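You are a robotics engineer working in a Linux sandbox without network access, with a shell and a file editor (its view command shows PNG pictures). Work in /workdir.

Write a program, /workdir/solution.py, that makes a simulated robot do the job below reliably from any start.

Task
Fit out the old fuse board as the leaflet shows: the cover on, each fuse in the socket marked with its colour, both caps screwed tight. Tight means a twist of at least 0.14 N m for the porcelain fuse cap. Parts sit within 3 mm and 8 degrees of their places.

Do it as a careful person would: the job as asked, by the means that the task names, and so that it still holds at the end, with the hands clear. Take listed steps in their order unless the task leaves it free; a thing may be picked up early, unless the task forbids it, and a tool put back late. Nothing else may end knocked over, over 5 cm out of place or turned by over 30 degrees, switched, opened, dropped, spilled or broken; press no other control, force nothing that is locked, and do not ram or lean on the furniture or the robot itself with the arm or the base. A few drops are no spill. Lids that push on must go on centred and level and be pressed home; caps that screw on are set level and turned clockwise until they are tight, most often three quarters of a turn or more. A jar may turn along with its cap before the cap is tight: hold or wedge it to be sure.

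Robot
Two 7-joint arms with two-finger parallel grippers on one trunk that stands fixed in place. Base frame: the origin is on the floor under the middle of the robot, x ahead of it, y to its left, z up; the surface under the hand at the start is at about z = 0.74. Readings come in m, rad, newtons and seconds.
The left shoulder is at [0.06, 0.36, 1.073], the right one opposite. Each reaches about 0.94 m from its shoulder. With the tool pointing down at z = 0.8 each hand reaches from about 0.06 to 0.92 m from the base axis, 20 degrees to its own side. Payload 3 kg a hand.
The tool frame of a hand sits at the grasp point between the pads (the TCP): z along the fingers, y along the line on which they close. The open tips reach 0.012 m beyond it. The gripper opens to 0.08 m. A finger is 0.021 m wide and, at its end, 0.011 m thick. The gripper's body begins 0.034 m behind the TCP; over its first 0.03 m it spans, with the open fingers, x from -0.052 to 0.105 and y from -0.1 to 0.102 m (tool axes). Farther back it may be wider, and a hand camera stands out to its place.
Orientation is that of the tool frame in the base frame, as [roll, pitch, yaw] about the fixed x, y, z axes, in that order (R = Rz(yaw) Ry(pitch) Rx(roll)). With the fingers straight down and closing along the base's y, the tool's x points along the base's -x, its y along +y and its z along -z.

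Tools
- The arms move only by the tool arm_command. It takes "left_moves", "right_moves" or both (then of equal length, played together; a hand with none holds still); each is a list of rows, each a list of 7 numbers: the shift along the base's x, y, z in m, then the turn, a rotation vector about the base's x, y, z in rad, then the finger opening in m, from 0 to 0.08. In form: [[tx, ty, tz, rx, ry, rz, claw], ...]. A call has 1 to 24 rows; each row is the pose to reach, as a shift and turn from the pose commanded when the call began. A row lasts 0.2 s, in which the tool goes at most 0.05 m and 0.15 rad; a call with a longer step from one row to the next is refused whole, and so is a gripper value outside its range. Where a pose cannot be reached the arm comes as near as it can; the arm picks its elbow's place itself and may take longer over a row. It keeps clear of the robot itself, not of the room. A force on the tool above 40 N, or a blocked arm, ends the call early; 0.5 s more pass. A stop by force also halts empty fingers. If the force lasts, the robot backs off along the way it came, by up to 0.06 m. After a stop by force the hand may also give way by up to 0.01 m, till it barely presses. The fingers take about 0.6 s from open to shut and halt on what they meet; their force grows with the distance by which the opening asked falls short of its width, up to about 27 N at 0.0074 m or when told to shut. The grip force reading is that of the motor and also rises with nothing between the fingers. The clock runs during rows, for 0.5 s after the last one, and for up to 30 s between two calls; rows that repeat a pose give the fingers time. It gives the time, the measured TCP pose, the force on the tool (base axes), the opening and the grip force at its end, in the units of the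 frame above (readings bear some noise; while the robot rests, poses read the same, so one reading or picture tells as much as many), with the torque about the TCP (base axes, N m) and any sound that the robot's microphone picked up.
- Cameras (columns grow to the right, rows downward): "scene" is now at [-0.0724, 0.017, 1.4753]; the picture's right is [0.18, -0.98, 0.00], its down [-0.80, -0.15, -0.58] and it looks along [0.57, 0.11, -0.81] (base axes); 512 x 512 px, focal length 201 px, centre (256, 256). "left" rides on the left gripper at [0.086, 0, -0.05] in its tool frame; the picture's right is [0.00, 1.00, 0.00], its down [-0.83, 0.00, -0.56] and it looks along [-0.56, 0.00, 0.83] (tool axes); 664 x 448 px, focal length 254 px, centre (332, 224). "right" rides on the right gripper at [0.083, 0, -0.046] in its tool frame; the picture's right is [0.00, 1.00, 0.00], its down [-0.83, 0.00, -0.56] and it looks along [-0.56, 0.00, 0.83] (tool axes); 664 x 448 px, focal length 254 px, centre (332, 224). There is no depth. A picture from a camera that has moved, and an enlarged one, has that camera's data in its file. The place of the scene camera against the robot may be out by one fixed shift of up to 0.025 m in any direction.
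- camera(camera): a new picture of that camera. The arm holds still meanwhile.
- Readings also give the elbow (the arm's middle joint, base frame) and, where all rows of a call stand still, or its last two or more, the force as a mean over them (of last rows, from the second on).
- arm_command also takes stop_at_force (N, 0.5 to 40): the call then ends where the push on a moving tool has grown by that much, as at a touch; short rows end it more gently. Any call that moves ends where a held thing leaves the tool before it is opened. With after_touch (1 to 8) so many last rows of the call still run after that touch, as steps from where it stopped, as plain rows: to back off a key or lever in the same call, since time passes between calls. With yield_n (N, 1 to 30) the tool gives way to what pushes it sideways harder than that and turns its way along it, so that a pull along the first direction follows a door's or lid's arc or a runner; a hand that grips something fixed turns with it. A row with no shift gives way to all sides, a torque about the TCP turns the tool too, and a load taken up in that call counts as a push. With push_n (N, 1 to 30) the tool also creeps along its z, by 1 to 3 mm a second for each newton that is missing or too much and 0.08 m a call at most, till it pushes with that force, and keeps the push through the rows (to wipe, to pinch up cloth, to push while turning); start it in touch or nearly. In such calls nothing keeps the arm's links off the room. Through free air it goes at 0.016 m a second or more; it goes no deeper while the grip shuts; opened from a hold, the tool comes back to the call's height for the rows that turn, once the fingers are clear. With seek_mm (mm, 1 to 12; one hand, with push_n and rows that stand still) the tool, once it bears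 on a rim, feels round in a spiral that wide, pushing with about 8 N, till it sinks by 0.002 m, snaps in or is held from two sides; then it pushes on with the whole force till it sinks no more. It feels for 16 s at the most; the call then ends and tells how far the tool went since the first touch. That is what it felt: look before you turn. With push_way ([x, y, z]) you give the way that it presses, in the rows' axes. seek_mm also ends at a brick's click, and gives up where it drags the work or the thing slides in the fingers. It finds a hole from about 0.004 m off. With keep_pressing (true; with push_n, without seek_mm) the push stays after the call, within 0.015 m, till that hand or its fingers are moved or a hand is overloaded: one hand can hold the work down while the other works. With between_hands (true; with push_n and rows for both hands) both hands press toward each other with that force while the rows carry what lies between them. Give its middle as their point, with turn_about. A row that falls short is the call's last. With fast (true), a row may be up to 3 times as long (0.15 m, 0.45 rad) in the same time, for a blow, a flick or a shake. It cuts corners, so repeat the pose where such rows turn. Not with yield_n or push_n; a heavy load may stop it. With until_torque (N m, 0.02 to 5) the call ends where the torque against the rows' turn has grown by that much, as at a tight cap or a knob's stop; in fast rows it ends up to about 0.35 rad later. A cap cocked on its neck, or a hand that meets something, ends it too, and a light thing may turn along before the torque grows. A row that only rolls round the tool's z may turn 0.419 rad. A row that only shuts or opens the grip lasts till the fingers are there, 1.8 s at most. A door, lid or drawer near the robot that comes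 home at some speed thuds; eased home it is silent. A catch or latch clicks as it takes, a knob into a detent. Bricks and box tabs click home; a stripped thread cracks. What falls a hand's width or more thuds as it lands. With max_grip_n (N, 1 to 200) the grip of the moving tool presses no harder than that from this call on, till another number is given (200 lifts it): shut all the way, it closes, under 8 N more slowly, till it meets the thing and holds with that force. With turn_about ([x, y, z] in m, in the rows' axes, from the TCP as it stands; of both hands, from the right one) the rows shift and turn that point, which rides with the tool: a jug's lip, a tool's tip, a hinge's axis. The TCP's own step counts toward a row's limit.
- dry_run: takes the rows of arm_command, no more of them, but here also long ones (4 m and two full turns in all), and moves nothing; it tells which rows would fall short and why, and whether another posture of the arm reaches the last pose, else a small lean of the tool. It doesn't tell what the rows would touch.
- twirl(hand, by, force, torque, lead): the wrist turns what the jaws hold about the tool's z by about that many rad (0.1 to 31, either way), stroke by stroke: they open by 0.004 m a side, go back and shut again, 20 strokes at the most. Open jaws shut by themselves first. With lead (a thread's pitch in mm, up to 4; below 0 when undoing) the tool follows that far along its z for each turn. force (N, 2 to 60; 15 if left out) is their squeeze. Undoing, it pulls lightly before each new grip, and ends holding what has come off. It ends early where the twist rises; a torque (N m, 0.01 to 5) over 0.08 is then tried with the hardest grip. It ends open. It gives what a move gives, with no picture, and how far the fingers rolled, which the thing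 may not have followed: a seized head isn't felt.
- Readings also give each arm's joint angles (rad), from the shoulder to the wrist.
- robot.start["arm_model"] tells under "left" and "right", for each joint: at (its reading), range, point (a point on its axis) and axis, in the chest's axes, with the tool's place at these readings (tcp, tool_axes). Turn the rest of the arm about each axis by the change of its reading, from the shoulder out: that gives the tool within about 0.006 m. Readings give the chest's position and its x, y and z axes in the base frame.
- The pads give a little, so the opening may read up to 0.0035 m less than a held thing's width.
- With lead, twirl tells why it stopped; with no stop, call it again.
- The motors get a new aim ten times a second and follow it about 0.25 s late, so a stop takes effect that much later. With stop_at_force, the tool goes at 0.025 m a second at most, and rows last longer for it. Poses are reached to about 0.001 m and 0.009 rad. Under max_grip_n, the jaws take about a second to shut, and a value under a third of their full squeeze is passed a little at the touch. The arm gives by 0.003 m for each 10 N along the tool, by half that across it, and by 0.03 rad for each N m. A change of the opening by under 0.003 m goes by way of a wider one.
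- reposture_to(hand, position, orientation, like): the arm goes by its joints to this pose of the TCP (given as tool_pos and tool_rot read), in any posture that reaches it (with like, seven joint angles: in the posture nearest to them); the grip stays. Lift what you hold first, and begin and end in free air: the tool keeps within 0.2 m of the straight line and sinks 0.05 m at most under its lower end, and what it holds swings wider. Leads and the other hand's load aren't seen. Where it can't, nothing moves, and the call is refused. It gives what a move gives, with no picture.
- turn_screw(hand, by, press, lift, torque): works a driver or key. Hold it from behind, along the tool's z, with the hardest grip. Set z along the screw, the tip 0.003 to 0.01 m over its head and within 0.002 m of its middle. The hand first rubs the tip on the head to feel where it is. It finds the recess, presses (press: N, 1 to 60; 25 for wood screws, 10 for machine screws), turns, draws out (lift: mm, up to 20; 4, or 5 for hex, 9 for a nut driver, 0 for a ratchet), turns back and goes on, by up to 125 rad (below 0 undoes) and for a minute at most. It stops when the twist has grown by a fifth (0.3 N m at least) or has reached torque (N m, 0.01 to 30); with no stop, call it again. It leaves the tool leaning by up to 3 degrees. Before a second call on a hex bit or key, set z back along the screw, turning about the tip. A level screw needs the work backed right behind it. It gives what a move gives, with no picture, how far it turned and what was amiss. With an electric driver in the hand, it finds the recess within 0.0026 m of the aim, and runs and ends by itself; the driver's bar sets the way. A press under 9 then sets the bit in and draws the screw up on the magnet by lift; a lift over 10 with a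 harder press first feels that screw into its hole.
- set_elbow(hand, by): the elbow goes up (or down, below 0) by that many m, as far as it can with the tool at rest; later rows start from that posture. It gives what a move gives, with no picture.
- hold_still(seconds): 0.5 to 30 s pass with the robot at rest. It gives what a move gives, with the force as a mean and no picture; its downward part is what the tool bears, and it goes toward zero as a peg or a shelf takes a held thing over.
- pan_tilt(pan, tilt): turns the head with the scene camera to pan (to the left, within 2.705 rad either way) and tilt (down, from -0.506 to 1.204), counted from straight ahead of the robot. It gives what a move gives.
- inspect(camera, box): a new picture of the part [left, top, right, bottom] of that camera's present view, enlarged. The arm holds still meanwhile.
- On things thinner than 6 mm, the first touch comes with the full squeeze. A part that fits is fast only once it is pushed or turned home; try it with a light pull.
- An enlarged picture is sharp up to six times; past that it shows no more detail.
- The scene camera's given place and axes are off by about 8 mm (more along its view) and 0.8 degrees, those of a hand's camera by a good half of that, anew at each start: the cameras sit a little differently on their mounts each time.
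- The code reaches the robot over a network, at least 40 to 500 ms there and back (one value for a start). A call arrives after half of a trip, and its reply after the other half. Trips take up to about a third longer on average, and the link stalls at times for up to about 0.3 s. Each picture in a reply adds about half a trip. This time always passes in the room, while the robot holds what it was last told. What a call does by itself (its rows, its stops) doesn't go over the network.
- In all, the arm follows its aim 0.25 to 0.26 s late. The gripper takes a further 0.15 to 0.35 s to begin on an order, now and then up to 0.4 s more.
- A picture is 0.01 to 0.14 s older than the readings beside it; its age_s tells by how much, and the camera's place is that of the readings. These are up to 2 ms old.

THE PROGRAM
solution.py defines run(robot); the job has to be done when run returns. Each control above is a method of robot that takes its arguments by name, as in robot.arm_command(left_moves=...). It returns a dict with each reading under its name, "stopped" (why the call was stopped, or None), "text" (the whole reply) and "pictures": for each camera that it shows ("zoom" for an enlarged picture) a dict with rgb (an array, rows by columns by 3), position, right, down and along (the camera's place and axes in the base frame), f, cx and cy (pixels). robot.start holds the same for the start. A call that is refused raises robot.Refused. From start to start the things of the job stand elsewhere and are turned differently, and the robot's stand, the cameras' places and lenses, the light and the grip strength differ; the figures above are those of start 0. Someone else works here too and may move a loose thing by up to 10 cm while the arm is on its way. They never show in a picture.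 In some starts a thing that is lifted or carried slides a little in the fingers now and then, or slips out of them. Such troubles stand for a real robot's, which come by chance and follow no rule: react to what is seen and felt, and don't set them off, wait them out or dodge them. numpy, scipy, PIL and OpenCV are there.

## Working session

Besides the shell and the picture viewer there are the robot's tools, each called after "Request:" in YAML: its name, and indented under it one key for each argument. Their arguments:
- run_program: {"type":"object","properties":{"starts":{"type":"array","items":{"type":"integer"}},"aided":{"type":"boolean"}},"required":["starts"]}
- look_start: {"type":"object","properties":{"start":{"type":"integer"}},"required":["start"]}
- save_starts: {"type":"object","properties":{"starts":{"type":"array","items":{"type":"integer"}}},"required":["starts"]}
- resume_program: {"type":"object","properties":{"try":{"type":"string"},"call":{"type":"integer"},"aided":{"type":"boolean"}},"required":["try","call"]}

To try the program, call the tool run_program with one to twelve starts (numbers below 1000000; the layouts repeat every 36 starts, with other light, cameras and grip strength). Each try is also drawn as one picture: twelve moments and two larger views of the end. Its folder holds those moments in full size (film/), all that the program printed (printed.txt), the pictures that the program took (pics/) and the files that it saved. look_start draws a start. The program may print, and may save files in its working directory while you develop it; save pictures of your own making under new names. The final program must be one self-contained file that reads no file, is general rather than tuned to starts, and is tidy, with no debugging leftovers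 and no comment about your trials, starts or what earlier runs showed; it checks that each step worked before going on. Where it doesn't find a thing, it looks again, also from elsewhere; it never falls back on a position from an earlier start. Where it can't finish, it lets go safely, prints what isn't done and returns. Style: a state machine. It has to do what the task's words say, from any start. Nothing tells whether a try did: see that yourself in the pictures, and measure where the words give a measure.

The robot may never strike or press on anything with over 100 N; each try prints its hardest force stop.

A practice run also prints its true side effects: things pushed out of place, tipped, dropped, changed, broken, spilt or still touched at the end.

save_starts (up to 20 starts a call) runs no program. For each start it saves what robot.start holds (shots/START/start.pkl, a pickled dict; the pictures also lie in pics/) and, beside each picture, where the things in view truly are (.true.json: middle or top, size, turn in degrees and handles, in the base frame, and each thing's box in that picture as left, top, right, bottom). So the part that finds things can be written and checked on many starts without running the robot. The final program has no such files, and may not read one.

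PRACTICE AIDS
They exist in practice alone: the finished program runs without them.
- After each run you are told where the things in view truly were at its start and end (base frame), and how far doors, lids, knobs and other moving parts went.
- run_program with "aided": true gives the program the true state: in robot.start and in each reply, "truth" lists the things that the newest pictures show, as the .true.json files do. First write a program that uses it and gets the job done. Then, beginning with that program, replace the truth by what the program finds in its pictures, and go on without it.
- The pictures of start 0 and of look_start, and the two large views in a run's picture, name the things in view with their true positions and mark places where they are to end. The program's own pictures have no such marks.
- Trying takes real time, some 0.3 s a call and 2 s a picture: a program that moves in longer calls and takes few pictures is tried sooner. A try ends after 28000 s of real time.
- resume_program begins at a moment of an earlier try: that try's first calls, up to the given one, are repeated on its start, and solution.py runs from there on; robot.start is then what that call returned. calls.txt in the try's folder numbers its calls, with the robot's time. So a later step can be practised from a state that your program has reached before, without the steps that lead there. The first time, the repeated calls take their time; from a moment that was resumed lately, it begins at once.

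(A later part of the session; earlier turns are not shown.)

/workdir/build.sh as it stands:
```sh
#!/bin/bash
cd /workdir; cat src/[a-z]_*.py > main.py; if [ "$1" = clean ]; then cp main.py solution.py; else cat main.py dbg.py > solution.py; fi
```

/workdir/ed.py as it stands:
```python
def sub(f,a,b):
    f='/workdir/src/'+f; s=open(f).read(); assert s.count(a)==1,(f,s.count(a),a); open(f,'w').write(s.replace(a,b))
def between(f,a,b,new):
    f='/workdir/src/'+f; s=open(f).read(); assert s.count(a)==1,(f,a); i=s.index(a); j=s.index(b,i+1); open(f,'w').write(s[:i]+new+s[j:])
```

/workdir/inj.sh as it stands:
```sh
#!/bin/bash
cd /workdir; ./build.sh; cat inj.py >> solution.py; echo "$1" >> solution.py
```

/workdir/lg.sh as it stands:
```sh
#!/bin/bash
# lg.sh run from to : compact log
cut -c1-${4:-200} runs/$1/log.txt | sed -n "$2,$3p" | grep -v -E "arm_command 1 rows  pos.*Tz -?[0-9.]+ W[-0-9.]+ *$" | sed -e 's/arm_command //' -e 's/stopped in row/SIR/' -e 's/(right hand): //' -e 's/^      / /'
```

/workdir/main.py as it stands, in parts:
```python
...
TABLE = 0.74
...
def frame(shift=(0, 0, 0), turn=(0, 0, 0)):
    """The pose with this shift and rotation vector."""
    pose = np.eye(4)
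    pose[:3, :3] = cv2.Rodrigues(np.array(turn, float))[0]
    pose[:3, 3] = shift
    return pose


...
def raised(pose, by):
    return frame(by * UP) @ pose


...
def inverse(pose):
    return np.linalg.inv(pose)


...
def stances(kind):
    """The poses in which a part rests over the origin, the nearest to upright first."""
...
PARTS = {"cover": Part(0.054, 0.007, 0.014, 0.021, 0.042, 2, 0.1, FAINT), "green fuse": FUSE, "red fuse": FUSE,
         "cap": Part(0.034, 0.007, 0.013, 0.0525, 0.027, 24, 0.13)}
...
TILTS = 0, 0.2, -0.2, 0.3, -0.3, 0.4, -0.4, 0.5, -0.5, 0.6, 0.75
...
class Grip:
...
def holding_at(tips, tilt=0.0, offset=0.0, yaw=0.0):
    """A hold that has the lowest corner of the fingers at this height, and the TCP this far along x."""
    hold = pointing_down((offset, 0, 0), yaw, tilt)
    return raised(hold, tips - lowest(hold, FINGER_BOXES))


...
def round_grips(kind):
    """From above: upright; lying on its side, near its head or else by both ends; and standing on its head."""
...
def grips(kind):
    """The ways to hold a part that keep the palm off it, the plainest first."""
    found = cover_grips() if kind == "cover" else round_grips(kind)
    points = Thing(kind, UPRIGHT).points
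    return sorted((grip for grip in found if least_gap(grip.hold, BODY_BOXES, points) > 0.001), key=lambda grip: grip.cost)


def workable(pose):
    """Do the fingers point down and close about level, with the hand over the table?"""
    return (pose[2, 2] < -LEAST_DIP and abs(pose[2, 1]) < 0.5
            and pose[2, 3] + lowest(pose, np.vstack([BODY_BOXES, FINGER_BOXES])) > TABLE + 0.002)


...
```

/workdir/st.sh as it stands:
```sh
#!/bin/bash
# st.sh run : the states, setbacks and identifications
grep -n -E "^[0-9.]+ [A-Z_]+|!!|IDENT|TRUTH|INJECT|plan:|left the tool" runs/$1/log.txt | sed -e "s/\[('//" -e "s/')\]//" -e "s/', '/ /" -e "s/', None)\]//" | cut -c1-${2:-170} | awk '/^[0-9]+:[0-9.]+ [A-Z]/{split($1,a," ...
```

```bash
cd /workdir && export OMP_NUM_THREADS=1 OPENBLAS_NUM_THREADS=1 && cat > e17.py <<'E'
from ed import *
between('f_plan.py','def round_grips(kind):','def grips(kind):','''def round_grips(kind):
    """From above: upright; standing on its head; and lying on its side, near its head or else by both ends."""
    _, lying, _, on_head = stances(kind)
    part, found = PARTS[kind], []
    for tilt, higher in product(TILTS, (0, 1)):  # higher up, it may be taken out of a corner
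        tips = part.tips_home + 0.002 if higher else part.tips
        found += [Grip(holding_at(tips, tilt), part.width, higher + 1.5 * abs(tilt)),
                  Grip(inverse(on_head) @ holding_at(tips - 0.003, tilt), part.width, higher + 2, False)]
        for yaw in (0, np.pi):
            hold = inverse(lying) @ holding_at(0.004 + 0.0025 * higher, tilt, lying[0, 3] + part.tips + 0.014, yaw)
            fits = workable(raised(hold, TABLE + part.seat))
            found.append(Grip(hold, part.width, higher + 2 + abs(tilt) / 2, fits))
    for yaw, aside, tips in product((-np.pi / 2, np.pi / 2), (0, -0.005, 0.005), (0.004, 0.007)):
        hold = inverse(lying) @ frame((0, aside, 0)) @ holding_at(tips, yaw=yaw)
        found.append(Grip(hold, on_head[2, 3], 2.5 + 100 * (abs(aside) + tips), False))
    return found


''')
E
python3 e17.py && ./build.sh && (python3 u7.py 1 150 "[1,2]" > a.out 2>&1 & python3 u7.py 2 120 "[0,3,4]" > b.out 2>&1; wait; cat a.out b.out); python3 -c "
import main as S, numpy as np
for k in ('red fuse','cap'): print([np.round(s[:3,3],4) for s in S.stances(k)])"
```

```text
9 red fuse table [ 0.65 -0.02] [(3, 'board'), (84, 'stand')]
31 red fuse table [0.61 0.1 ] [(2, 'cap'), (104, 'stand')]
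26 green fuse table [ 0.41 -0.  ] [(3, 'stand'), (45, 'board')]
29 red fuse slab [ 0.66 -0.15] [(0, 'board'), (49, 'cap')]
14 green fuse table [0.41 0.18] [(3, 'stand'), (50, 'red fuse')]
24 red fuse table [ 0.58 -0.04] [(2, 'board'), (97, 'stand')]
8 red fuse table [0.42 0.03] [(2, 'stand'), (78, 'board')]
6 red fuse table [0.76 0.15] [(2, 'leaflet'), (112, 'cap')]
6 green fuse table [0.56 0.04] [(3, 'stand'), (66, 'cap')]
4 red fuse table [0.73 0.05] [(3, 'board'), (125, 'stand')]
33 red fuse table [ 0.72 -0.02] [(2, 'board'), (39, 'cap')]
11 green fuse table [ 0.46 -0.05] [(2, 'board'), (39, 'stand')]
35 green fuse table [ 0.74 -0.13] [(2, 'board'), (127, 'leaflet')]
4 green fuse table [0.59 0.05] [(2, 'stand'), (43, 'board')]
14 green fuse table [0.42 0.19] [(2, 'stand'), (57, 'red fuse')]
32 red fuse table [0.45 0.08] [(2, 'stand'), (35, 'cap')]
29 green fuse table [ 0.79 -0.03] [(63, 'board'), (219, 'stand')]
18 green fuse table [ 0.9  -0.06] [(75, 'board'), (76, 'leaflet')]
22 green fuse table [ 0.57 -0.1 ] [(3, 'board'), (125, 'stand')]
29 green fuse table [ 0.69 -0.01] [(2, 'board'), (128, 'stand')]
22 red fuse table [0.58 0.05] [(2, 'board'), (27, 'cap')]
34 green fuse table [ 0.55 -0.09] [(2, 'board'), (61, 'stand')]
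13 red fuse table [0.45 0.07] [(3, 'stand'), (161, 'cap')]
2 green fuse table [ 0.44 -0.46] [(3, 'board'), (129, 'cap')]
13 green fuse table [ 0.74 -0.23] [(3, 'cap'), (19, 'board')]
33 red fuse table [0.66 0.11] [(2, 'cap'), (116, 'board')]
4 red fuse table [0.71 0.04] [(2, 'board'), (100, 'stand')]
9 green fuse table [ 0.67 -0.19] [(2, 'board'), (47, 'cap')]
32 red fuse table [0.6  0.02] [(2, 'board'), (61, 'cap')]
26 green fuse table [0.35 0.06] [(3, 'stand'), (113, 'red fuse')]
Counter({'time': 278.88522005081177, 'fits': 51, 'w22 o36': 47, 'none': 30, 'w50 o64': 22})
1 cap table [0.71 0.01] [(2, 'board'), (150, 'leaflet')]
29 cover table [ 0.83 -0.23] [(18, 'board'), (139, 'green fuse')]
31 cap slab [ 0.73 -0.12] [(1, 'board'), (206, 'leaflet')]
19 cover table [ 0.9  -0.19] [(5, 'leaflet'), (34, 'board')]
7 cap table [ 0.8  -0.16] [(2, 'board'), (94, 'leaflet')]
29 cover table [ 0.88 -0.29] [(90, 'board'), (193, 'cap')]
25 cap table [ 0.6  -0.04] [(5, 'board'), (62, 'stand')]
34 cap table [ 0.93 -0.15] [(50, 'leaflet'), (142, 'board')]
12 cap table [ 0.63 -0.14] [(3, 'board'), (70, 'leaflet')]
16 cap table [ 0.46 -0.36] [(2, 'board'), (115, 'leaflet')]
19 cover table [ 0.93 -0.26] [(70, 'cap'), (74, 'leaflet')]
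4 cap table [ 0.82 -0.02] [(21, 'board'), (220, 'stand')]
20 cap table [0.79 0.09] [(2, 'leaflet'), (70, 'board')]
7 cap table [ 0.97 -0.22] [(92, 'leaflet'), (185, 'board')]
15 cover table [ 0.93 -0.1 ] [(75, 'leaflet'), (150, 'board')]
18 cap table [ 0.58 -0.01] [(2, 'board'), (19, 'stand')]
4 cap table [ 0.85 -0.05] [(47, 'board'), (268, 'stand')]
7 cap table [0.68 0.1 ] [(3, 'leaflet'), (90, 'board')]
Counter({'time': 139.260639667511, 'fits': 57, 'none': 18, 'w36 o50': 14, 'w34 o48': 13, 'w33 o47': 9, 'w54 o68': 9})
[array([0., 0., 0.]), array([-0.028 ,  0.    ,  0.0107]), array([-0.0271,  0.    ,  0.0237]), array([-0.    ,  0.    ,  0.0501])]
[array([0., 0., 0.]), array([-0.0164,  0.    ,  0.0172]), array([-0.0162,  0.    ,  0.0249]), array([-0.   ,  0.   ,  0.033])]
```

```bash
cd /workdir && ./build.sh
```

```text
(no output)
```

Request:
run_program:
  starts: [70,40,47,55,200,201,202,203]

```text
start 70: the program ran to its end; ended at 440 s after 250 calls; force stops 0; side effects: none; picture: runs/038_start70/film.png
truly, at the start (base frame, m): slate fuse board middle [0.672, -0.093, 0.771], turned 40.0 degrees; two-hole fuse cover middle [0.817, -0.286, 0.758], turned 55.0 degrees; red bottle fuse middle [0.363, 0.081, 0.765], turned 7.0 degrees; green bottle fuse middle [0.556, 0.003, 0.765], turned -68.0 degrees; porcelain fuse cap middle [0.593, -0.225, 0.756], turned 24.0 degrees; porcelain fuse cap middle [0.91, -0.151, 0.756], turned 16.0 degrees; blue bottle fuse middle [0.449, 0.018, 0.771], turned 135.0 degrees; wooden fuse stand middle [0.449, 0.018, 0.753], turned -45.0 degrees; fuse board leaflet middle [0.879, 0.147, 0.873], turned -48.0 degrees
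truly, at the end (base frame, m): slate fuse board middle [0.673, -0.093, 0.771], turned 40.0 degrees; two-hole fuse cover middle [0.662, -0.081, 0.779], turned 40.0 degrees; red bottle fuse middle [0.686, -0.061, 0.794], turned 127.0 degrees; green bottle fuse middle [0.639, -0.101, 0.794], turned -175.0 degrees; porcelain fuse cap middle [0.639, -0.101, 0.809], turned -148.0 degrees; porcelain fuse cap middle [0.686, -0.061, 0.809], turned 88.0 degrees; fuse board leaflet middle [0.879, 0.147, 0.873], turned -48.0 degrees; blue bottle fuse middle [0.449, 0.018, 0.771], turned 135.0 degrees; wooden fuse stand middle [0.449, 0.018, 0.753], turned -45.0 degrees
Setback in approach: the cap is not where it was seen
The board is fitted out.

start 40: the program ran to its end; ended at 381 s after 229 calls; force stops 0; side effects: none; picture: runs/038_start40/film.png
truly, at the start (base frame, m): slate fuse board middle [0.682, -0.05, 0.771], turned 16.0 degrees; two-hole fuse cover middle [0.813, -0.208, 0.758], turned 130.0 degrees; red bottle fuse middle [0.675, 0.182, 0.765], turned 114.0 degrees; green bottle fuse middle [0.514, 0.179, 0.765], turned 147.0 degrees; porcelain fuse cap middle [0.595, 0.189, 0.756], turned -83.0 degrees; porcelain fuse cap middle [0.876, -0.088, 0.756], turned -179.0 degrees; blue bottle fuse middle [0.52, 0.088, 0.771], turned 135.0 degrees; wooden fuse stand middle [0.52, 0.088, 0.753], turned -45.0 degrees
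truly, at the end (base frame, m): slate fuse board middle [0.681, -0.051, 0.771], turned 16.0 degrees; two-hole fuse cover middle [0.677, -0.035, 0.779], turned 16.0 degrees; red bottle fuse middle [0.707, -0.027, 0.794], turned 175.0 degrees; green bottle fuse middle [0.647, -0.044, 0.794], turned -178.0 degrees; porcelain fuse cap middle [0.647, -0.044, 0.809], turned 85.0 degrees; porcelain fuse cap middle [0.707, -0.027, 0.809], turned -95.0 degrees; blue bottle fuse middle [0.52, 0.088, 0.771], turned 135.0 degrees; wooden fuse stand middle [0.52, 0.088, 0.753], turned -45.0 degrees; fuse board leaflet middle [0.939, 0.206, 0.873], turned -60.0 degrees
The board is fitted out.

start 47: the program ran to its end; ended at 514 s after 256 calls; force stops 0; side effects: none; picture: runs/038_start47/film.png
truly, at the start (base frame, m): slate fuse board middle [0.452, -0.161, 0.771], turned -96.0 degrees; two-hole fuse cover middle [0.405, -0.424, 0.758], turned -75.0 degrees; red bottle fuse middle [0.54, 0.001, 0.765], turned 49.0 degrees; green bottle fuse middle [0.497, 0.001, 0.765], turned -5.0 degrees; porcelain fuse cap middle [0.509, 0.128, 0.756], turned -34.0 degrees; porcelain fuse cap middle [0.573, -0.242, 0.756], turned -88.0 degrees; fuse board leaflet middle [0.726, -0.173, 0.873], turned -86.0 degrees; blue bottle fuse middle [0.38, 0.045, 0.771], turned 90.0 degrees; wooden fuse stand middle [0.38, 0.045, 0.753], turned -90.0 degrees
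truly, at the end (base frame, m): slate fuse board middle [0.452, -0.161, 0.771], turned -96.0 degrees; two-hole fuse cover middle [0.468, -0.162, 0.779], turned -96.0 degrees; red bottle fuse middle [0.465, -0.194, 0.794], turned 91.0 degrees; green bottle fuse middle [0.471, -0.133, 0.794], turned 30.0 degrees; porcelain fuse cap middle [0.465, -0.194, 0.808], turned 123.0 degrees; porcelain fuse cap middle [0.471, -0.132, 0.809], turned 152.0 degrees; fuse board leaflet middle [0.726, -0.173, 0.873], turned -86.0 degrees; blue bottle fuse middle [0.38, 0.045, 0.771], turned 90.0 degrees; wooden fuse stand middle [0.38, 0.045, 0.753], turned -90.0 degrees
The board is fitted out.

start 55: the program ran to its end; ended at 477 s after 286 calls; force stops 0; side effects: none; picture: runs/038_start55/film.png
truly, at the start (base frame, m): slate fuse board middle [0.732, -0.153, 0.771], turned -165.0 degrees; two-hole fuse cover middle [0.891, -0.26, 0.758], turned 71.0 degrees; red bottle fuse middle [0.595, -0.088, 0.765], turned 102.0 degrees; green bottle fuse middle [0.648, -0.025, 0.765], turned -42.0 degrees; porcelain fuse cap middle [0.631, 0.034, 0.756], turned 35.0 degrees; porcelain fuse cap middle [0.808, -0.35, 0.756], turned -49.0 degrees; blue bottle fuse middle [0.484, -0.018, 0.771], turned 135.0 degrees; wooden fuse stand middle [0.484, -0.018, 0.753], turned -45.0 degrees; fuse board leaflet middle [0.919, 0.079, 0.873], turned -60.0 degrees
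truly, at the end (base frame, m): slate fuse board middle [0.729, -0.154, 0.771], turned -166.0 degrees; two-hole fuse cover middle [0.733, -0.169, 0.779], turned 14.0 degrees; red bottle fuse middle [0.703, -0.176, 0.794], turned 39.0 degrees; green bottle fuse middle [0.763, -0.162, 0.794], turned -78.0 degrees; porcelain fuse cap middle [0.703, -0.177, 0.808], turned 166.0 degrees; porcelain fuse cap middle [0.763, -0.161, 0.809], turned 143.0 degrees; blue bottle fuse middle [0.484, -0.018, 0.771], turned 135.0 degrees; fuse board leaflet middle [0.919, 0.079, 0.873], turned -60.0 degrees; wooden fuse stand middle [0.484, -0.018, 0.753], turned -45.0 degrees
The board is fitted out.

start 200: the program ran to its end; ended at 569 s after 307 calls; force stops 0; side effects: none; picture: runs/038_start200/film.png
truly, at the start (base frame, m): slate fuse board middle [0.652, -0.024, 0.771], turned 161.0 degrees; two-hole fuse cover middle [0.9, -0.115, 0.758], turned 134.0 degrees; red bottle fuse middle [0.404, 0.038, 0.765], turned 153.0 degrees; green bottle fuse middle [0.519, 0.319, 0.765], turned -67.0 degrees; porcelain fuse cap middle [0.509, 0.07, 0.756], turned -131.0 degrees; porcelain fuse cap middle [0.726, 0.115, 0.756], turned -95.0 degrees; blue bottle fuse middle [0.414, 0.124, 0.771], turned 135.0 degrees; wooden fuse stand middle [0.414, 0.124, 0.753], turned -45.0 degrees; fuse board leaflet middle [0.774, 0.284, 0.873], turned -49.0 degrees
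truly, at the end (base frame, m): slate fuse board middle [0.65, -0.024, 0.771], turned 161.0 degrees; two-hole fuse cover middle [0.644, -0.04, 0.779], turned 161.0 degrees; red bottle fuse middle [0.615, -0.029, 0.794], turned -119.0 degrees; green bottle fuse middle [0.674, -0.049, 0.794], turned -143.0 degrees; porcelain fuse cap middle [0.615, -0.029, 0.809], turned -164.0 degrees; porcelain fuse cap middle [0.674, -0.05, 0.809], turned -35.0 degrees; blue bottle fuse middle [0.414, 0.124, 0.771], turned 135.0 degrees; wooden fuse stand middle [0.414, 0.124, 0.753], turned -45.0 degrees; fuse board leaflet middle [0.774, 0.284, 0.873], turned -49.0 degrees
Setback in approach: the cover is not where it was seen
The board is fitted out.

start 201: the program ran to its end; ended at 443 s after 234 calls; force stops 0; side effects: none; picture: runs/038_start201/film.png
truly, at the start (base frame, m): slate fuse board middle [0.665, -0.045, 0.771], turned 44.0 degrees; two-hole fuse cover middle [0.819, -0.183, 0.758], turned 148.0 degrees; red bottle fuse middle [0.423, 0.024, 0.765], turned -147.0 degrees; green bottle fuse middle [0.614, 0.148, 0.765], turned 88.0 degrees; porcelain fuse cap middle [0.519, 0.182, 0.756], turned 120.0 degrees; porcelain fuse cap middle [0.819, 0.02, 0.756], turned -110.0 degrees; blue bottle fuse middle [0.449, 0.088, 0.771], turned 135.0 degrees; wooden fuse stand middle [0.449, 0.088, 0.753], turned -45.0 degrees
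truly, at the end (base frame, m): slate fuse board middle [0.666, -0.044, 0.771], turned 44.0 degrees; two-hole fuse cover middle [0.654, -0.033, 0.779], turned -136.0 degrees; red bottle fuse middle [0.677, -0.012, 0.794], turned -112.0 degrees; green bottle fuse middle [0.632, -0.054, 0.794], turned 64.0 degrees; porcelain fuse cap middle [0.632, -0.054, 0.809], turned -70.0 degrees; porcelain fuse cap middle [0.677, -0.011, 0.808], turned -42.0 degrees; fuse board leaflet middle [0.912, 0.168, 0.873], turned -47.0 degrees; blue bottle fuse middle [0.449, 0.088, 0.771], turned 135.0 degrees; wooden fuse stand middle [0.449, 0.088, 0.753], turned -45.0 degrees
The board is fitted out.

start 202: the program ran to its end; ended at 428 s after 229 calls; force stops 0; side effects: none; picture: runs/038_start202/film.png
truly, at the start (base frame, m): slate fuse board middle [0.639, -0.053, 0.771], turned 130.0 degrees; two-hole fuse cover middle [0.794, -0.231, 0.758], turned -13.0 degrees; red bottle fuse middle [0.528, 0.08, 0.765], turned 174.0 degrees; green bottle fuse middle [0.439, -0.062, 0.765], turned 58.0 degrees; porcelain fuse cap middle [0.577, 0.112, 0.756], turned 103.0 degrees; porcelain fuse cap middle [0.809, -0.062, 0.756], turned -48.0 degrees; blue bottle fuse middle [0.414, 0.053, 0.771], turned 135.0 degrees; wooden fuse stand middle [0.414, 0.053, 0.753], turned -45.0 degrees; fuse board leaflet middle [0.884, 0.131, 0.873], turned -43.0 degrees
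truly, at the end (base frame, m): slate fuse board middle [0.639, -0.055, 0.771], turned 129.0 degrees; two-hole fuse cover middle [0.627, -0.065, 0.779], turned 130.0 degrees; red bottle fuse middle [0.607, -0.041, 0.794], turned -162.0 degrees; green bottle fuse middle [0.646, -0.089, 0.794], turned 39.0 degrees; porcelain fuse cap middle [0.646, -0.089, 0.809], turned -73.0 degrees; porcelain fuse cap middle [0.607, -0.041, 0.809], turned 47.0 degrees; blue bottle fuse middle [0.414, 0.053, 0.771], turned 135.0 degrees; wooden fuse stand middle [0.414, 0.053, 0.753], turned -45.0 degrees; fuse board leaflet middle [0.884, 0.131, 0.873], turned -43.0 degrees
The board is fitted out.

start 203: the program ran to its end; ended at 488 s after 230 calls; force stops 0; side effects: none; picture: runs/038_start203/film.png
truly, at the start (base frame, m): slate fuse board middle [0.464, -0.021, 0.771], turned -177.0 degrees; two-hole fuse cover middle [0.552, -0.232, 0.758], turned 172.0 degrees; red bottle fuse middle [0.506, 0.18, 0.765], turned -145.0 degrees; green bottle fuse middle [0.567, 0.11, 0.765], turned 100.0 degrees; porcelain fuse cap middle [0.372, -0.133, 0.756], turned -163.0 degrees; porcelain fuse cap middle [0.453, -0.198, 0.756], turned 0.0 degrees; fuse board leaflet middle [0.735, 0.008, 0.873], turned -89.0 degrees; blue bottle fuse middle [0.38, 0.145, 0.771], turned 90.0 degrees; wooden fuse stand middle [0.38, 0.145, 0.753], turned -90.0 degrees
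truly, at the end (base frame, m): slate fuse board middle [0.464, -0.022, 0.771], turned -177.0 degrees; two-hole fuse cover middle [0.464, -0.038, 0.779], turned -176.0 degrees; red bottle fuse middle [0.434, -0.04, 0.794], turned 142.0 degrees; green bottle fuse middle [0.496, -0.036, 0.794], turned -167.0 degrees; porcelain fuse cap middle [0.434, -0.04, 0.809], turned -7.0 degrees; porcelain fuse cap middle [0.496, -0.036, 0.809], turned 157.0 degrees; blue bottle fuse middle [0.38, 0.145, 0.771], turned 90.0 degrees; wooden fuse stand middle [0.38, 0.145, 0.753], turned -90.0 degrees; fuse board leaflet middle [0.735, 0.008, 0.873], turned -89.0 degrees
The board is fitted out.
```

```bash
cd /workdir; for s in 70 200 47 55; do echo == $s; ./st.sh 038_start$s 150; done; grep -c "reposture" runs/038*/log.txt
```

```text
== 70
1:FIND_BOARD 5:SURVEY 26:CHOOSE 27:PREPARE 
   plan: cost 0.58 right pick [ 0.097  0.762  0.759  0.    -0.     0.     0.072] gripcost 0.00 spot None
29:APPROACH 35:GRASP 43:CARRY 53:INSERT 64:CHECK 74:NEXT_STEP 75:CHOOSE 76:PREPARE 
   plan: cost 0.42 right pick [ 0.63   0.613  0.776  0.     0.    -0.     1.726] gripcost 0.00 spot None
79:APPROACH 85:GRASP 93:CARRY 103:INSERT 111:CHECK 121:NEXT_STEP 122:CHOOSE 123:PREPARE 
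   plan: cost 0.52 right pick [ 0.966  0.534  0.776 -0.    -0.     0.    -2.537] gripcost 0.00 spot None
126:APPROACH 133:GRASP 141:CARRY 151:INSERT 160:CHECK 170:NEXT_STEP 171:CHOOSE 172:PREPARE 
   plan: cost 0.11 right pick [ 0.248  0.55   0.759  0.    -0.     0.     0.014] gripcost 0.00 spot None
174:APPROACH 180:GRASP 188:CARRY 198:INSERT 206:CHECK 216:TIGHTEN 262:CHECK 272:NEXT_STEP 273:CHOOSE 274:PREPARE 
   plan: cost 1.48 right pick [ 0.239  0.874  0.763  0.155 -0.58   0.     2.379] gripcost 0.90 spot None
276:APPROACH 
   !! Setback('the cap is not where it was seen')
281:RECOVER 285:SEARCH 
   IDENTIFY v38 at [ 0.871 -0.117  0.762] -> score 0.85 support 173 middle [ 0.87  -0.116  0.756] z-axis [ 0.013 -0.011  1.   ] tilt 1
308:PREPARE 
   plan: cost 1.13 right pick [ 0.293  0.846  0.762  0.187 -0.455  0.     2.422] gripcost 0.75 spot None
310:APPROACH 317:GRASP 325:CARRY 335:INSERT 343:CHECK 353:TIGHTEN 399:CHECK 409:NEXT_STEP 410:FINISH 

== 200
1:FIND_BOARD 4:SURVEY 25:CHOOSE 26:PREPARE 
   plan: cost 2.18 right pick [ 0.342  0.851  0.774  0.279 -0.287  0.    -0.357] gripcost 1.80 spot [ 0.73 -0.24  0.74]
28:APPROACH 34:GRASP 42:CARRY 44:PUT_DOWN 57:SEARCH 
   IDENTIFY v14 at [ 0.721 -0.249  0.772] -> score 0.72 support 285 middle [ 0.729 -0.241  0.757] z-axis [0.015 0.015 1.   ] tilt 1
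79:PREPARE 
   plan: cost 0.80 right pick [ 0.176  0.679  0.758 -0.015  0.015  0.    -1.742] gripcost 0.00 spot None
81:APPROACH 
   !! Setback('the cover is not where it was seen')
86:RECOVER 90:SEARCH 
   IDENTIFY v21 at [ 0.808 -0.303  0.762] -> score 0.71 support 260 middle [ 0.807 -0.299  0.757] z-axis [0.012 0.01  1.   ] tilt 1
112:PREPARE 
   plan: cost 0.79 right pick [ 0.082  0.75   0.758 -0.01   0.012  0.    -1.646] gripcost 0.00 spot None
114:APPROACH 120:GRASP 128:CARRY 138:INSERT 149:CHECK 159:NEXT_STEP 160:CHOOSE 161:PREPARE 
   plan: cost 0.58 left pick [-0.088  0.46   0.776  0.    -0.     0.     0.874] gripcost 0.00 spot None
167:SURVEY 188:PREPARE 
   plan: cost 0.11 left pick [-0.088  0.46   0.776  0.    -0.     0.     0.874] gripcost 0.00 spot None
191:APPROACH 197:GRASP 205:CARRY 215:INSERT 223:CHECK 233:NEXT_STEP 234:CHOOSE 235:PREPARE 
   plan: cost 0.22 left pick [-0.758  0.471  0.776 -0.     0.     0.    -0.813] gripcost 0.00 spot None
238:APPROACH 244:GRASP 252:CARRY 262:INSERT 270:CHECK 280:SEAT 288:CHECK 298:NEXT_STEP 299:CHOOSE 300:PREPARE 
   plan: cost 0.47 left pick [-0.353  0.708  0.759  0.    -0.     0.     1.924] gripcost 0.00 spot None
303:APPROACH 310:GRASP 318:CARRY 328:INSERT 336:CHECK 346:TIGHTEN 394:CHECK 404:NEXT_STEP 405:CHOOSE 406:PREPARE 
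   plan: cost 0.54 left pick [-0.575  0.534  0.759  0.     0.    -0.    -1.781] gripcost 0.00 spot None
409:APPROACH 415:GRASP 423:CARRY 433:INSERT 441:CHECK 451:TIGHTEN 501:CHECK 511:NEXT_STEP 512:FINISH 

== 47
1:FIND_BOARD 6:SURVEY 27:CHOOSE 28:PREPARE 
   plan: cost 0.67 right pick [-0.183  0.353  0.759  0.     0.    -0.     1.242] gripcost 0.00 spot None
30:APPROACH 36:GRASP 44:CARRY 54:INSERT 65:CHECK 75:NEXT_STEP 76:CHOOSE 77:PREPARE 
   plan: cost 0.53 right pick [ 0.69   0.566  0.776  0.    -0.     0.    -0.951] gripcost 0.00 spot None
80:APPROACH 86:GRASP 94:CARRY 104:INSERT 112:CHECK 122:NEXT_STEP 123:CHOOSE 124:PREPARE 
   plan: cost 0.23 right pick [ 0.644  0.601  0.776  0.    -0.     0.    -0.906] gripcost 0.00 spot None
127:APPROACH 133:GRASP 141:CARRY 151:INSERT 159:CHECK 169:NEXT_STEP 170:CHOOSE 171:SEARCH 
   IDENTIFY v30 at [ 0.574 -0.24   0.762] -> score 0.90 support 204 middle [ 0.574 -0.242  0.756] z-axis [0.029 0.005 1.   ] tilt 2
196:PREPARE 
   plan: cost 0.77 right pick [ 0.225  0.527  0.76  -0.041  0.226  0.    -0.83 ] gripcost 0.30 spot None
199:APPROACH 207:GRASP 215:CARRY 225:INSERT 233:CHECK 243:TIGHTEN 289:CHECK 299:NEXT_STEP 300:CHOOSE 301:PREPARE 
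   plan: cost 0.15 right pick [ 0.827  0.664  0.759  0.    -0.     0.    -0.042] gripcost 0.00 spot None
304:APPROACH 310:GRASP 318:CARRY 328:INSERT 336:CHECK 346:TIGHTEN 400:CHECK 410:NEXT_STEP 411:FINISH 

== 55
1:FIND_BOARD 4:SURVEY 25:CHOOSE 26:PREPARE 
   plan: cost 2.34 right pick [ 0.07   0.818  0.77   0.474 -0.16   0.     0.39 ] gripcost 1.20 spot None
28:APPROACH 34:PREPARE 
   plan: cost 1.83 right pick [ 0.121  0.838  0.774 -0.128 -0.379  0.     1.909] gripcost 1.40 spot [0.52 0.18 0.74]
36:APPROACH 42:GRASP 50:CARRY 52:PUT_DOWN 65:SEARCH 
   IDENTIFY v15 at [0.517 0.174 0.772] -> score 0.64 support 184 middle [0.519 0.181 0.757] z-axis [ 0.008 -0.002  1.   ] tilt 0
87:PREPARE 
   plan: cost 0.74 right pick [ 0.867  0.709  0.758  0.002  0.008 -0.    -1.651] gripcost 0.00 spot None
90:APPROACH 96:GRASP 104:CARRY 114:INSERT 125:CHECK 135:NEXT_STEP 136:CHOOSE 137:PREPARE 
   plan: cost 0.12 right pick [ 0.518  0.676  0.776  0.    -0.     0.     0.267] gripcost 0.00 spot None
140:APPROACH 146:GRASP 154:CARRY 164:INSERT 172:CHECK 182:NEXT_STEP 183:CHOOSE 184:PREPARE 
   plan: cost 0.33 right pick [ 0.47   0.6    0.776  0.     0.    -0.     0.578] gripcost 0.00 spot None
187:APPROACH 193:GRASP 201:CARRY 211:INSERT 219:CHECK 229:SEAT 237:CHECK 247:NEXT_STEP 248:CHOOSE 249:PREPARE 
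   plan: cost 0.11 right pick [ 0.014  0.749  0.759  0.    -0.     0.    -0.014] gripcost 0.00 spot None
251:APPROACH 257:GRASP 265:CARRY 275:INSERT 282:CHECK 292:TIGHTEN 342:CHECK 352:NEXT_STEP 353:CHOOSE 354:PREPARE 
   plan: cost 0.20 right pick [ 0.603  0.693  0.759  0.    -0.     0.     0.183] gripcost 0.00 spot None
357:APPROACH 363:GRASP 371:CARRY 381:INSERT 389:CHECK 399:TIGHTEN 459:CHECK 469:NEXT_STEP 470:FINISH 

runs/038_start200/log.txt:0
runs/038_start201/log.txt:0
runs/038_start202/log.txt:0
runs/038_start203/log.txt:0
runs/038_start40/log.txt:0
runs/038_start47/log.txt:2
runs/038_start55/log.txt:0
runs/038_start70/log.txt:0
```

View /workdir/runs/038_start47/film.png

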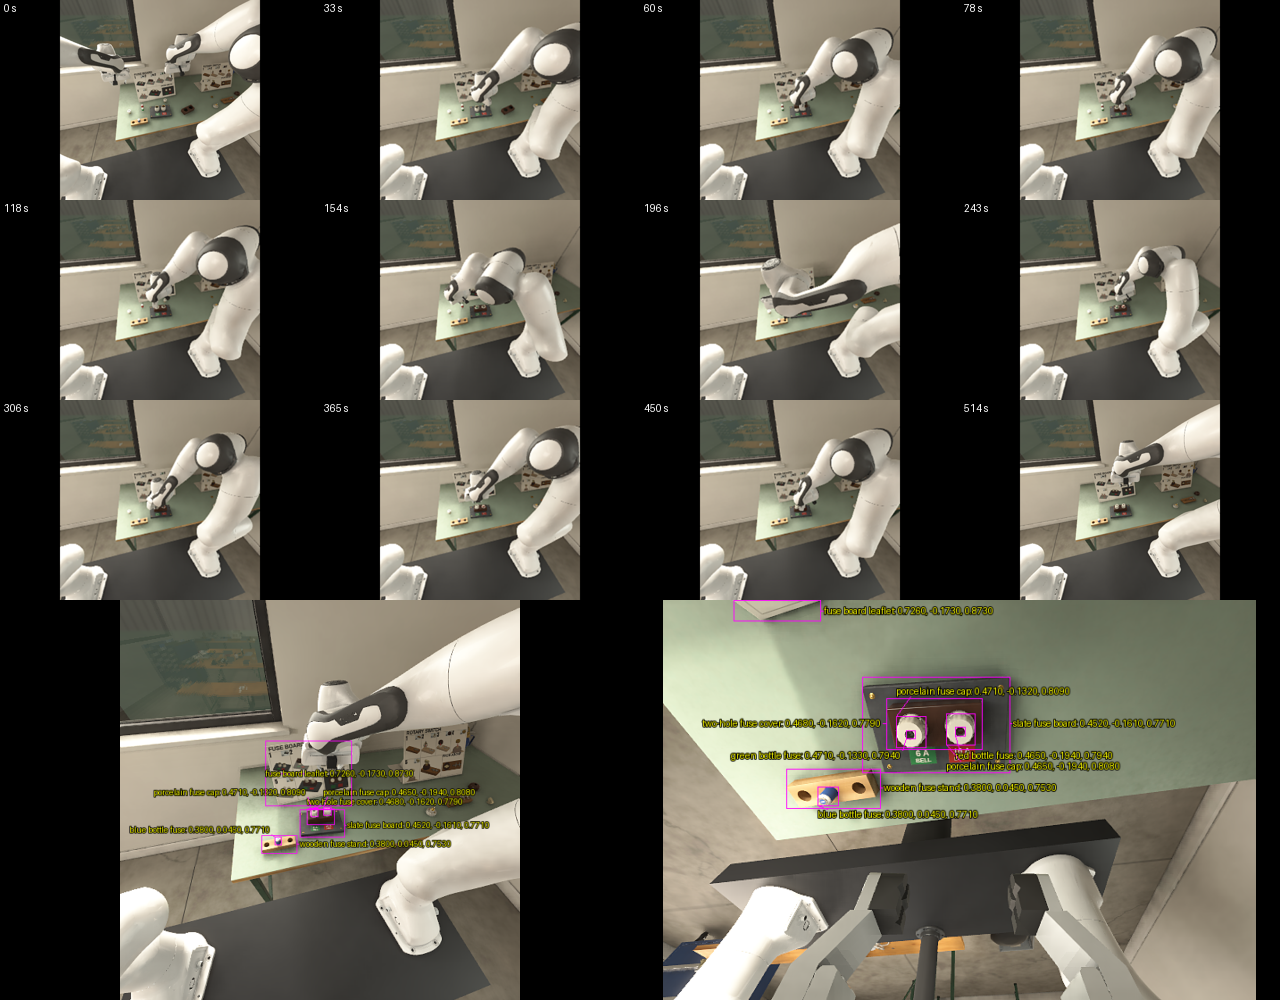

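```bash
cd /workdir && grep -n -B3 -A2 reposture runs/038_start47/log.txt | cut -c1-220; grep -o "W-\?[0-9.]*" runs/038_start47/log.txt | uniq | tr '\n' ' '; ./lg.sh 038_start200 79 112
```

```text
180-      208.9 arm_command 2 rows  pos [0.518, -0.4683, 1.0503] gap 0.0801 F [0.4, 0.2, -0.5] Tz -0.01 W1.1  
181-    v030 zoom
182-      210.8 arm_command 2 rows  pos [0.5189, -0.4682, 1.1201] gap 0.0801 F [-0.1, 0.4, -0.9] Tz 0.00 W1.0  
183:      213.5 reposture_to 0 rows  pos [0.5188, -0.468, 1.1198] gap 0.0801 F [0.0, 0.0, 0.2] Tz -0.01 W0.1 J[-0.3, -0.3, -0.0, 2.2, 0.2, 1.2, -1.7]  
184-      216.2 arm_command 9 rows  pos [0.4338, -0.2733, 1.0504] gap 0.0801 F [-0.1, -0.3, -1.5] Tz -0.04 W-0.5  
185-    v031 zoom
--
198-   cpu 4.7
199-219.5 APPROACH [('cap', 'green')]
200-      229.3 arm_command 2 rows  pos [0.4229, -0.0616, 1.1222] gap 0.0801 F [0.0, 0.4, -0.3] Tz -0.02 W-1.3  
201:      232.2 reposture_to 0 rows  pos [0.4234, -0.0619, 1.122] gap 0.0801 F [1.2, -0.4, 0.7] Tz 0.00 W-0.2 J[0.6, -0.3, 0.2, 2.2, -0.2, 1.2, 1.7]  
202-      235.3 arm_command 9 rows  pos [0.5866, -0.2404, 0.8196] gap 0.0479 F [-0.4, 0.2, 0.2] Tz -0.02 W0.0  
203-    v033 whole
W0.1 W-0.5 W-0.1 W-0.9 W-0.1 W0.7 W0.4 W0.6 W0.7 W0.3 W0.7 W0.3 W0.1 W0.4 W0.3 W0.4 W0.2 W0.5 W0.7 W0.6 W0.7 W0.6 W-0.4 W-0.6 W0.2 W0.9 W1.1 W1.0 W0.1 W-0.5 W-1.3 W-0.2 W0.0 W-0.2 W-0.4 W0.1 W-0.4 W0.1 W-0.4 W0.1 W-0.4 W0.1 W-0.4 W0.1 W-0.4 W0.1 W-0.5 W-0.4 W-0.3 W-0.4 W-0.1 W-0.0 W0.0 W-0.0 W-0.1 W0.3 W-0.1 W0.3 W-0.1 W0.4 W-0.1 W0.3 W-0.2 W0.3 W-0.2 W0.3 W-0.2 W-0.1 W-0.2 W-0.1 78.5 PREPARE [('cover', None)]
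   plan: cost 0.80 right pick [ 0.176  0.679  0.758 -0.015  0.015  0.    -1.742] gripcost 0.00 spot None
78.5 APPROACH [('cover', None)]
 91.4 8 rows  pos [0.7306, -0.2399, 0.8193] gap 0.0676 F [-0.3, 0.2, 0.1] Tz -0.05 W0.0  
    v017 whole
 fit[refit] cover score 0.04 at [0.7257, -0.2334, 0.739] moved [-2.8  8.1 -0.4] tilt 1.2
  !! Setback('the cover is not where it was seen')
91.4 RECOVER [('cover', None)]
 94.8 4 rows  pos [0.7312, -0.2401, 0.8784] gap 0.0676 F [0.1, -0.3, 0.6] Tz 0.03 W0.0  
   loose: [('cover', [0.803, -0.295], 0.92), ('stand', [0.414, 0.123], 0.84), ('cap', [0.509, 0.069], 0.82), ('red fuse', [0.404, 0.039], 0.76), ('cap', [0.726, 0.113], 0.65), ('green fuse', [0.518, 0
94.8 SEARCH [('cover', None)]
 96.2 4 rows  pos [0.7312, -0.2405, 1.0507] gap 0.0676 F [-0.1, -0.7, -1.4] Tz -0.01 W0.0  
 98.2 6 rows  pos [0.5764, -0.0361, 1.0494] gap 0.0796 F [0.2, -0.3, -0.1] Tz 0.04 W-0.1  
    v018 whole
 100.7 8 rows  pos [0.479, -0.2834, 1.0499] gap 0.0796 F [0.5, 0.0, 0.0] Tz -0.04 W0.3  
    v019 whole
 103.3 8 rows  pos [0.656, -0.4837, 1.0505] gap 0.0796 F [0.0, 0.9, 0.7] Tz 0.02 W0.7  
    v020 whole
 109.2 2 rows  pos [0.7194, -0.5187, 1.05] gap 0.0796 F [-1.0, -0.2, 0.6] Tz 0.03 W0.6  
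    v021 zoom
 111.9 9 rows  pos [0.575, -0.3213, 1.0494] gap 0.0796 F [0.5, 0.4, -0.3] Tz 0.00 W0.7  
    v022 zoom
 114.8 9 rows  pos [0.687, -0.1047, 1.0502] gap 0.0796 F [0.4, -0.2, 0.0] Tz 0.02 W0.5  
    v023 zoom
 fit[<genexpr>] cover score 0.00 at [0.6464, -0.0387, 0.761] moved [0. 0. 0.] tilt 0.0
 fit[<genexpr>] cover score 0.00 at [0.6464, -0.0387, 0.765] moved [0. 0. 0.] tilt 0.0
 fit[<genexpr>] cover score 0.00 at [0.6464, -0.0387, 0.769] moved [0. 0. 0.] tilt 0.0
 fit[<genexpr>] cover score 0.00 at [0.6464, -0.0387, 0.773] moved [0. 0. 0.] tilt 0.0
 fit[<genexpr>] cover score 0.00 at [0.6464, -0.0387, 0.777] moved [0. 0. 0.] tilt 0.0
   IDENTIFY v21 at [ 0.808 -0.303  0.762] -> score 0.71 support 260 middle [ 0.807 -0.299  0.757] z-axis [0.012 0.01  1.   ] tilt 1
   loose: [('cover', [0.807, -0.298], 0.91), ('stand', [0.414, 0.123], 0.84), ('red fuse', [0.404, 0.041], 0.82), ('cap', [0.51, 0.07], 0.74), ('cap', [0.726, 0.115], 0.65), ('green fuse', [0.518, 0.3
   cpu 10.7
114.8 PREPARE [('cover', None)]
```

```bash
cd /workdir && grep -l "left the tool" runs/*/log.txt | tr '\n' ' '; ./inj.sh 'DROP={"cover":0.6,"green fuse":0.5,"red fuse":0.4,"cap":0.4}; LIFT_SHARE=0.4'
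```

```text
runs/022_start10/log.txt runs/029_start38/log.txt runs/029_start70/log.txt 
```

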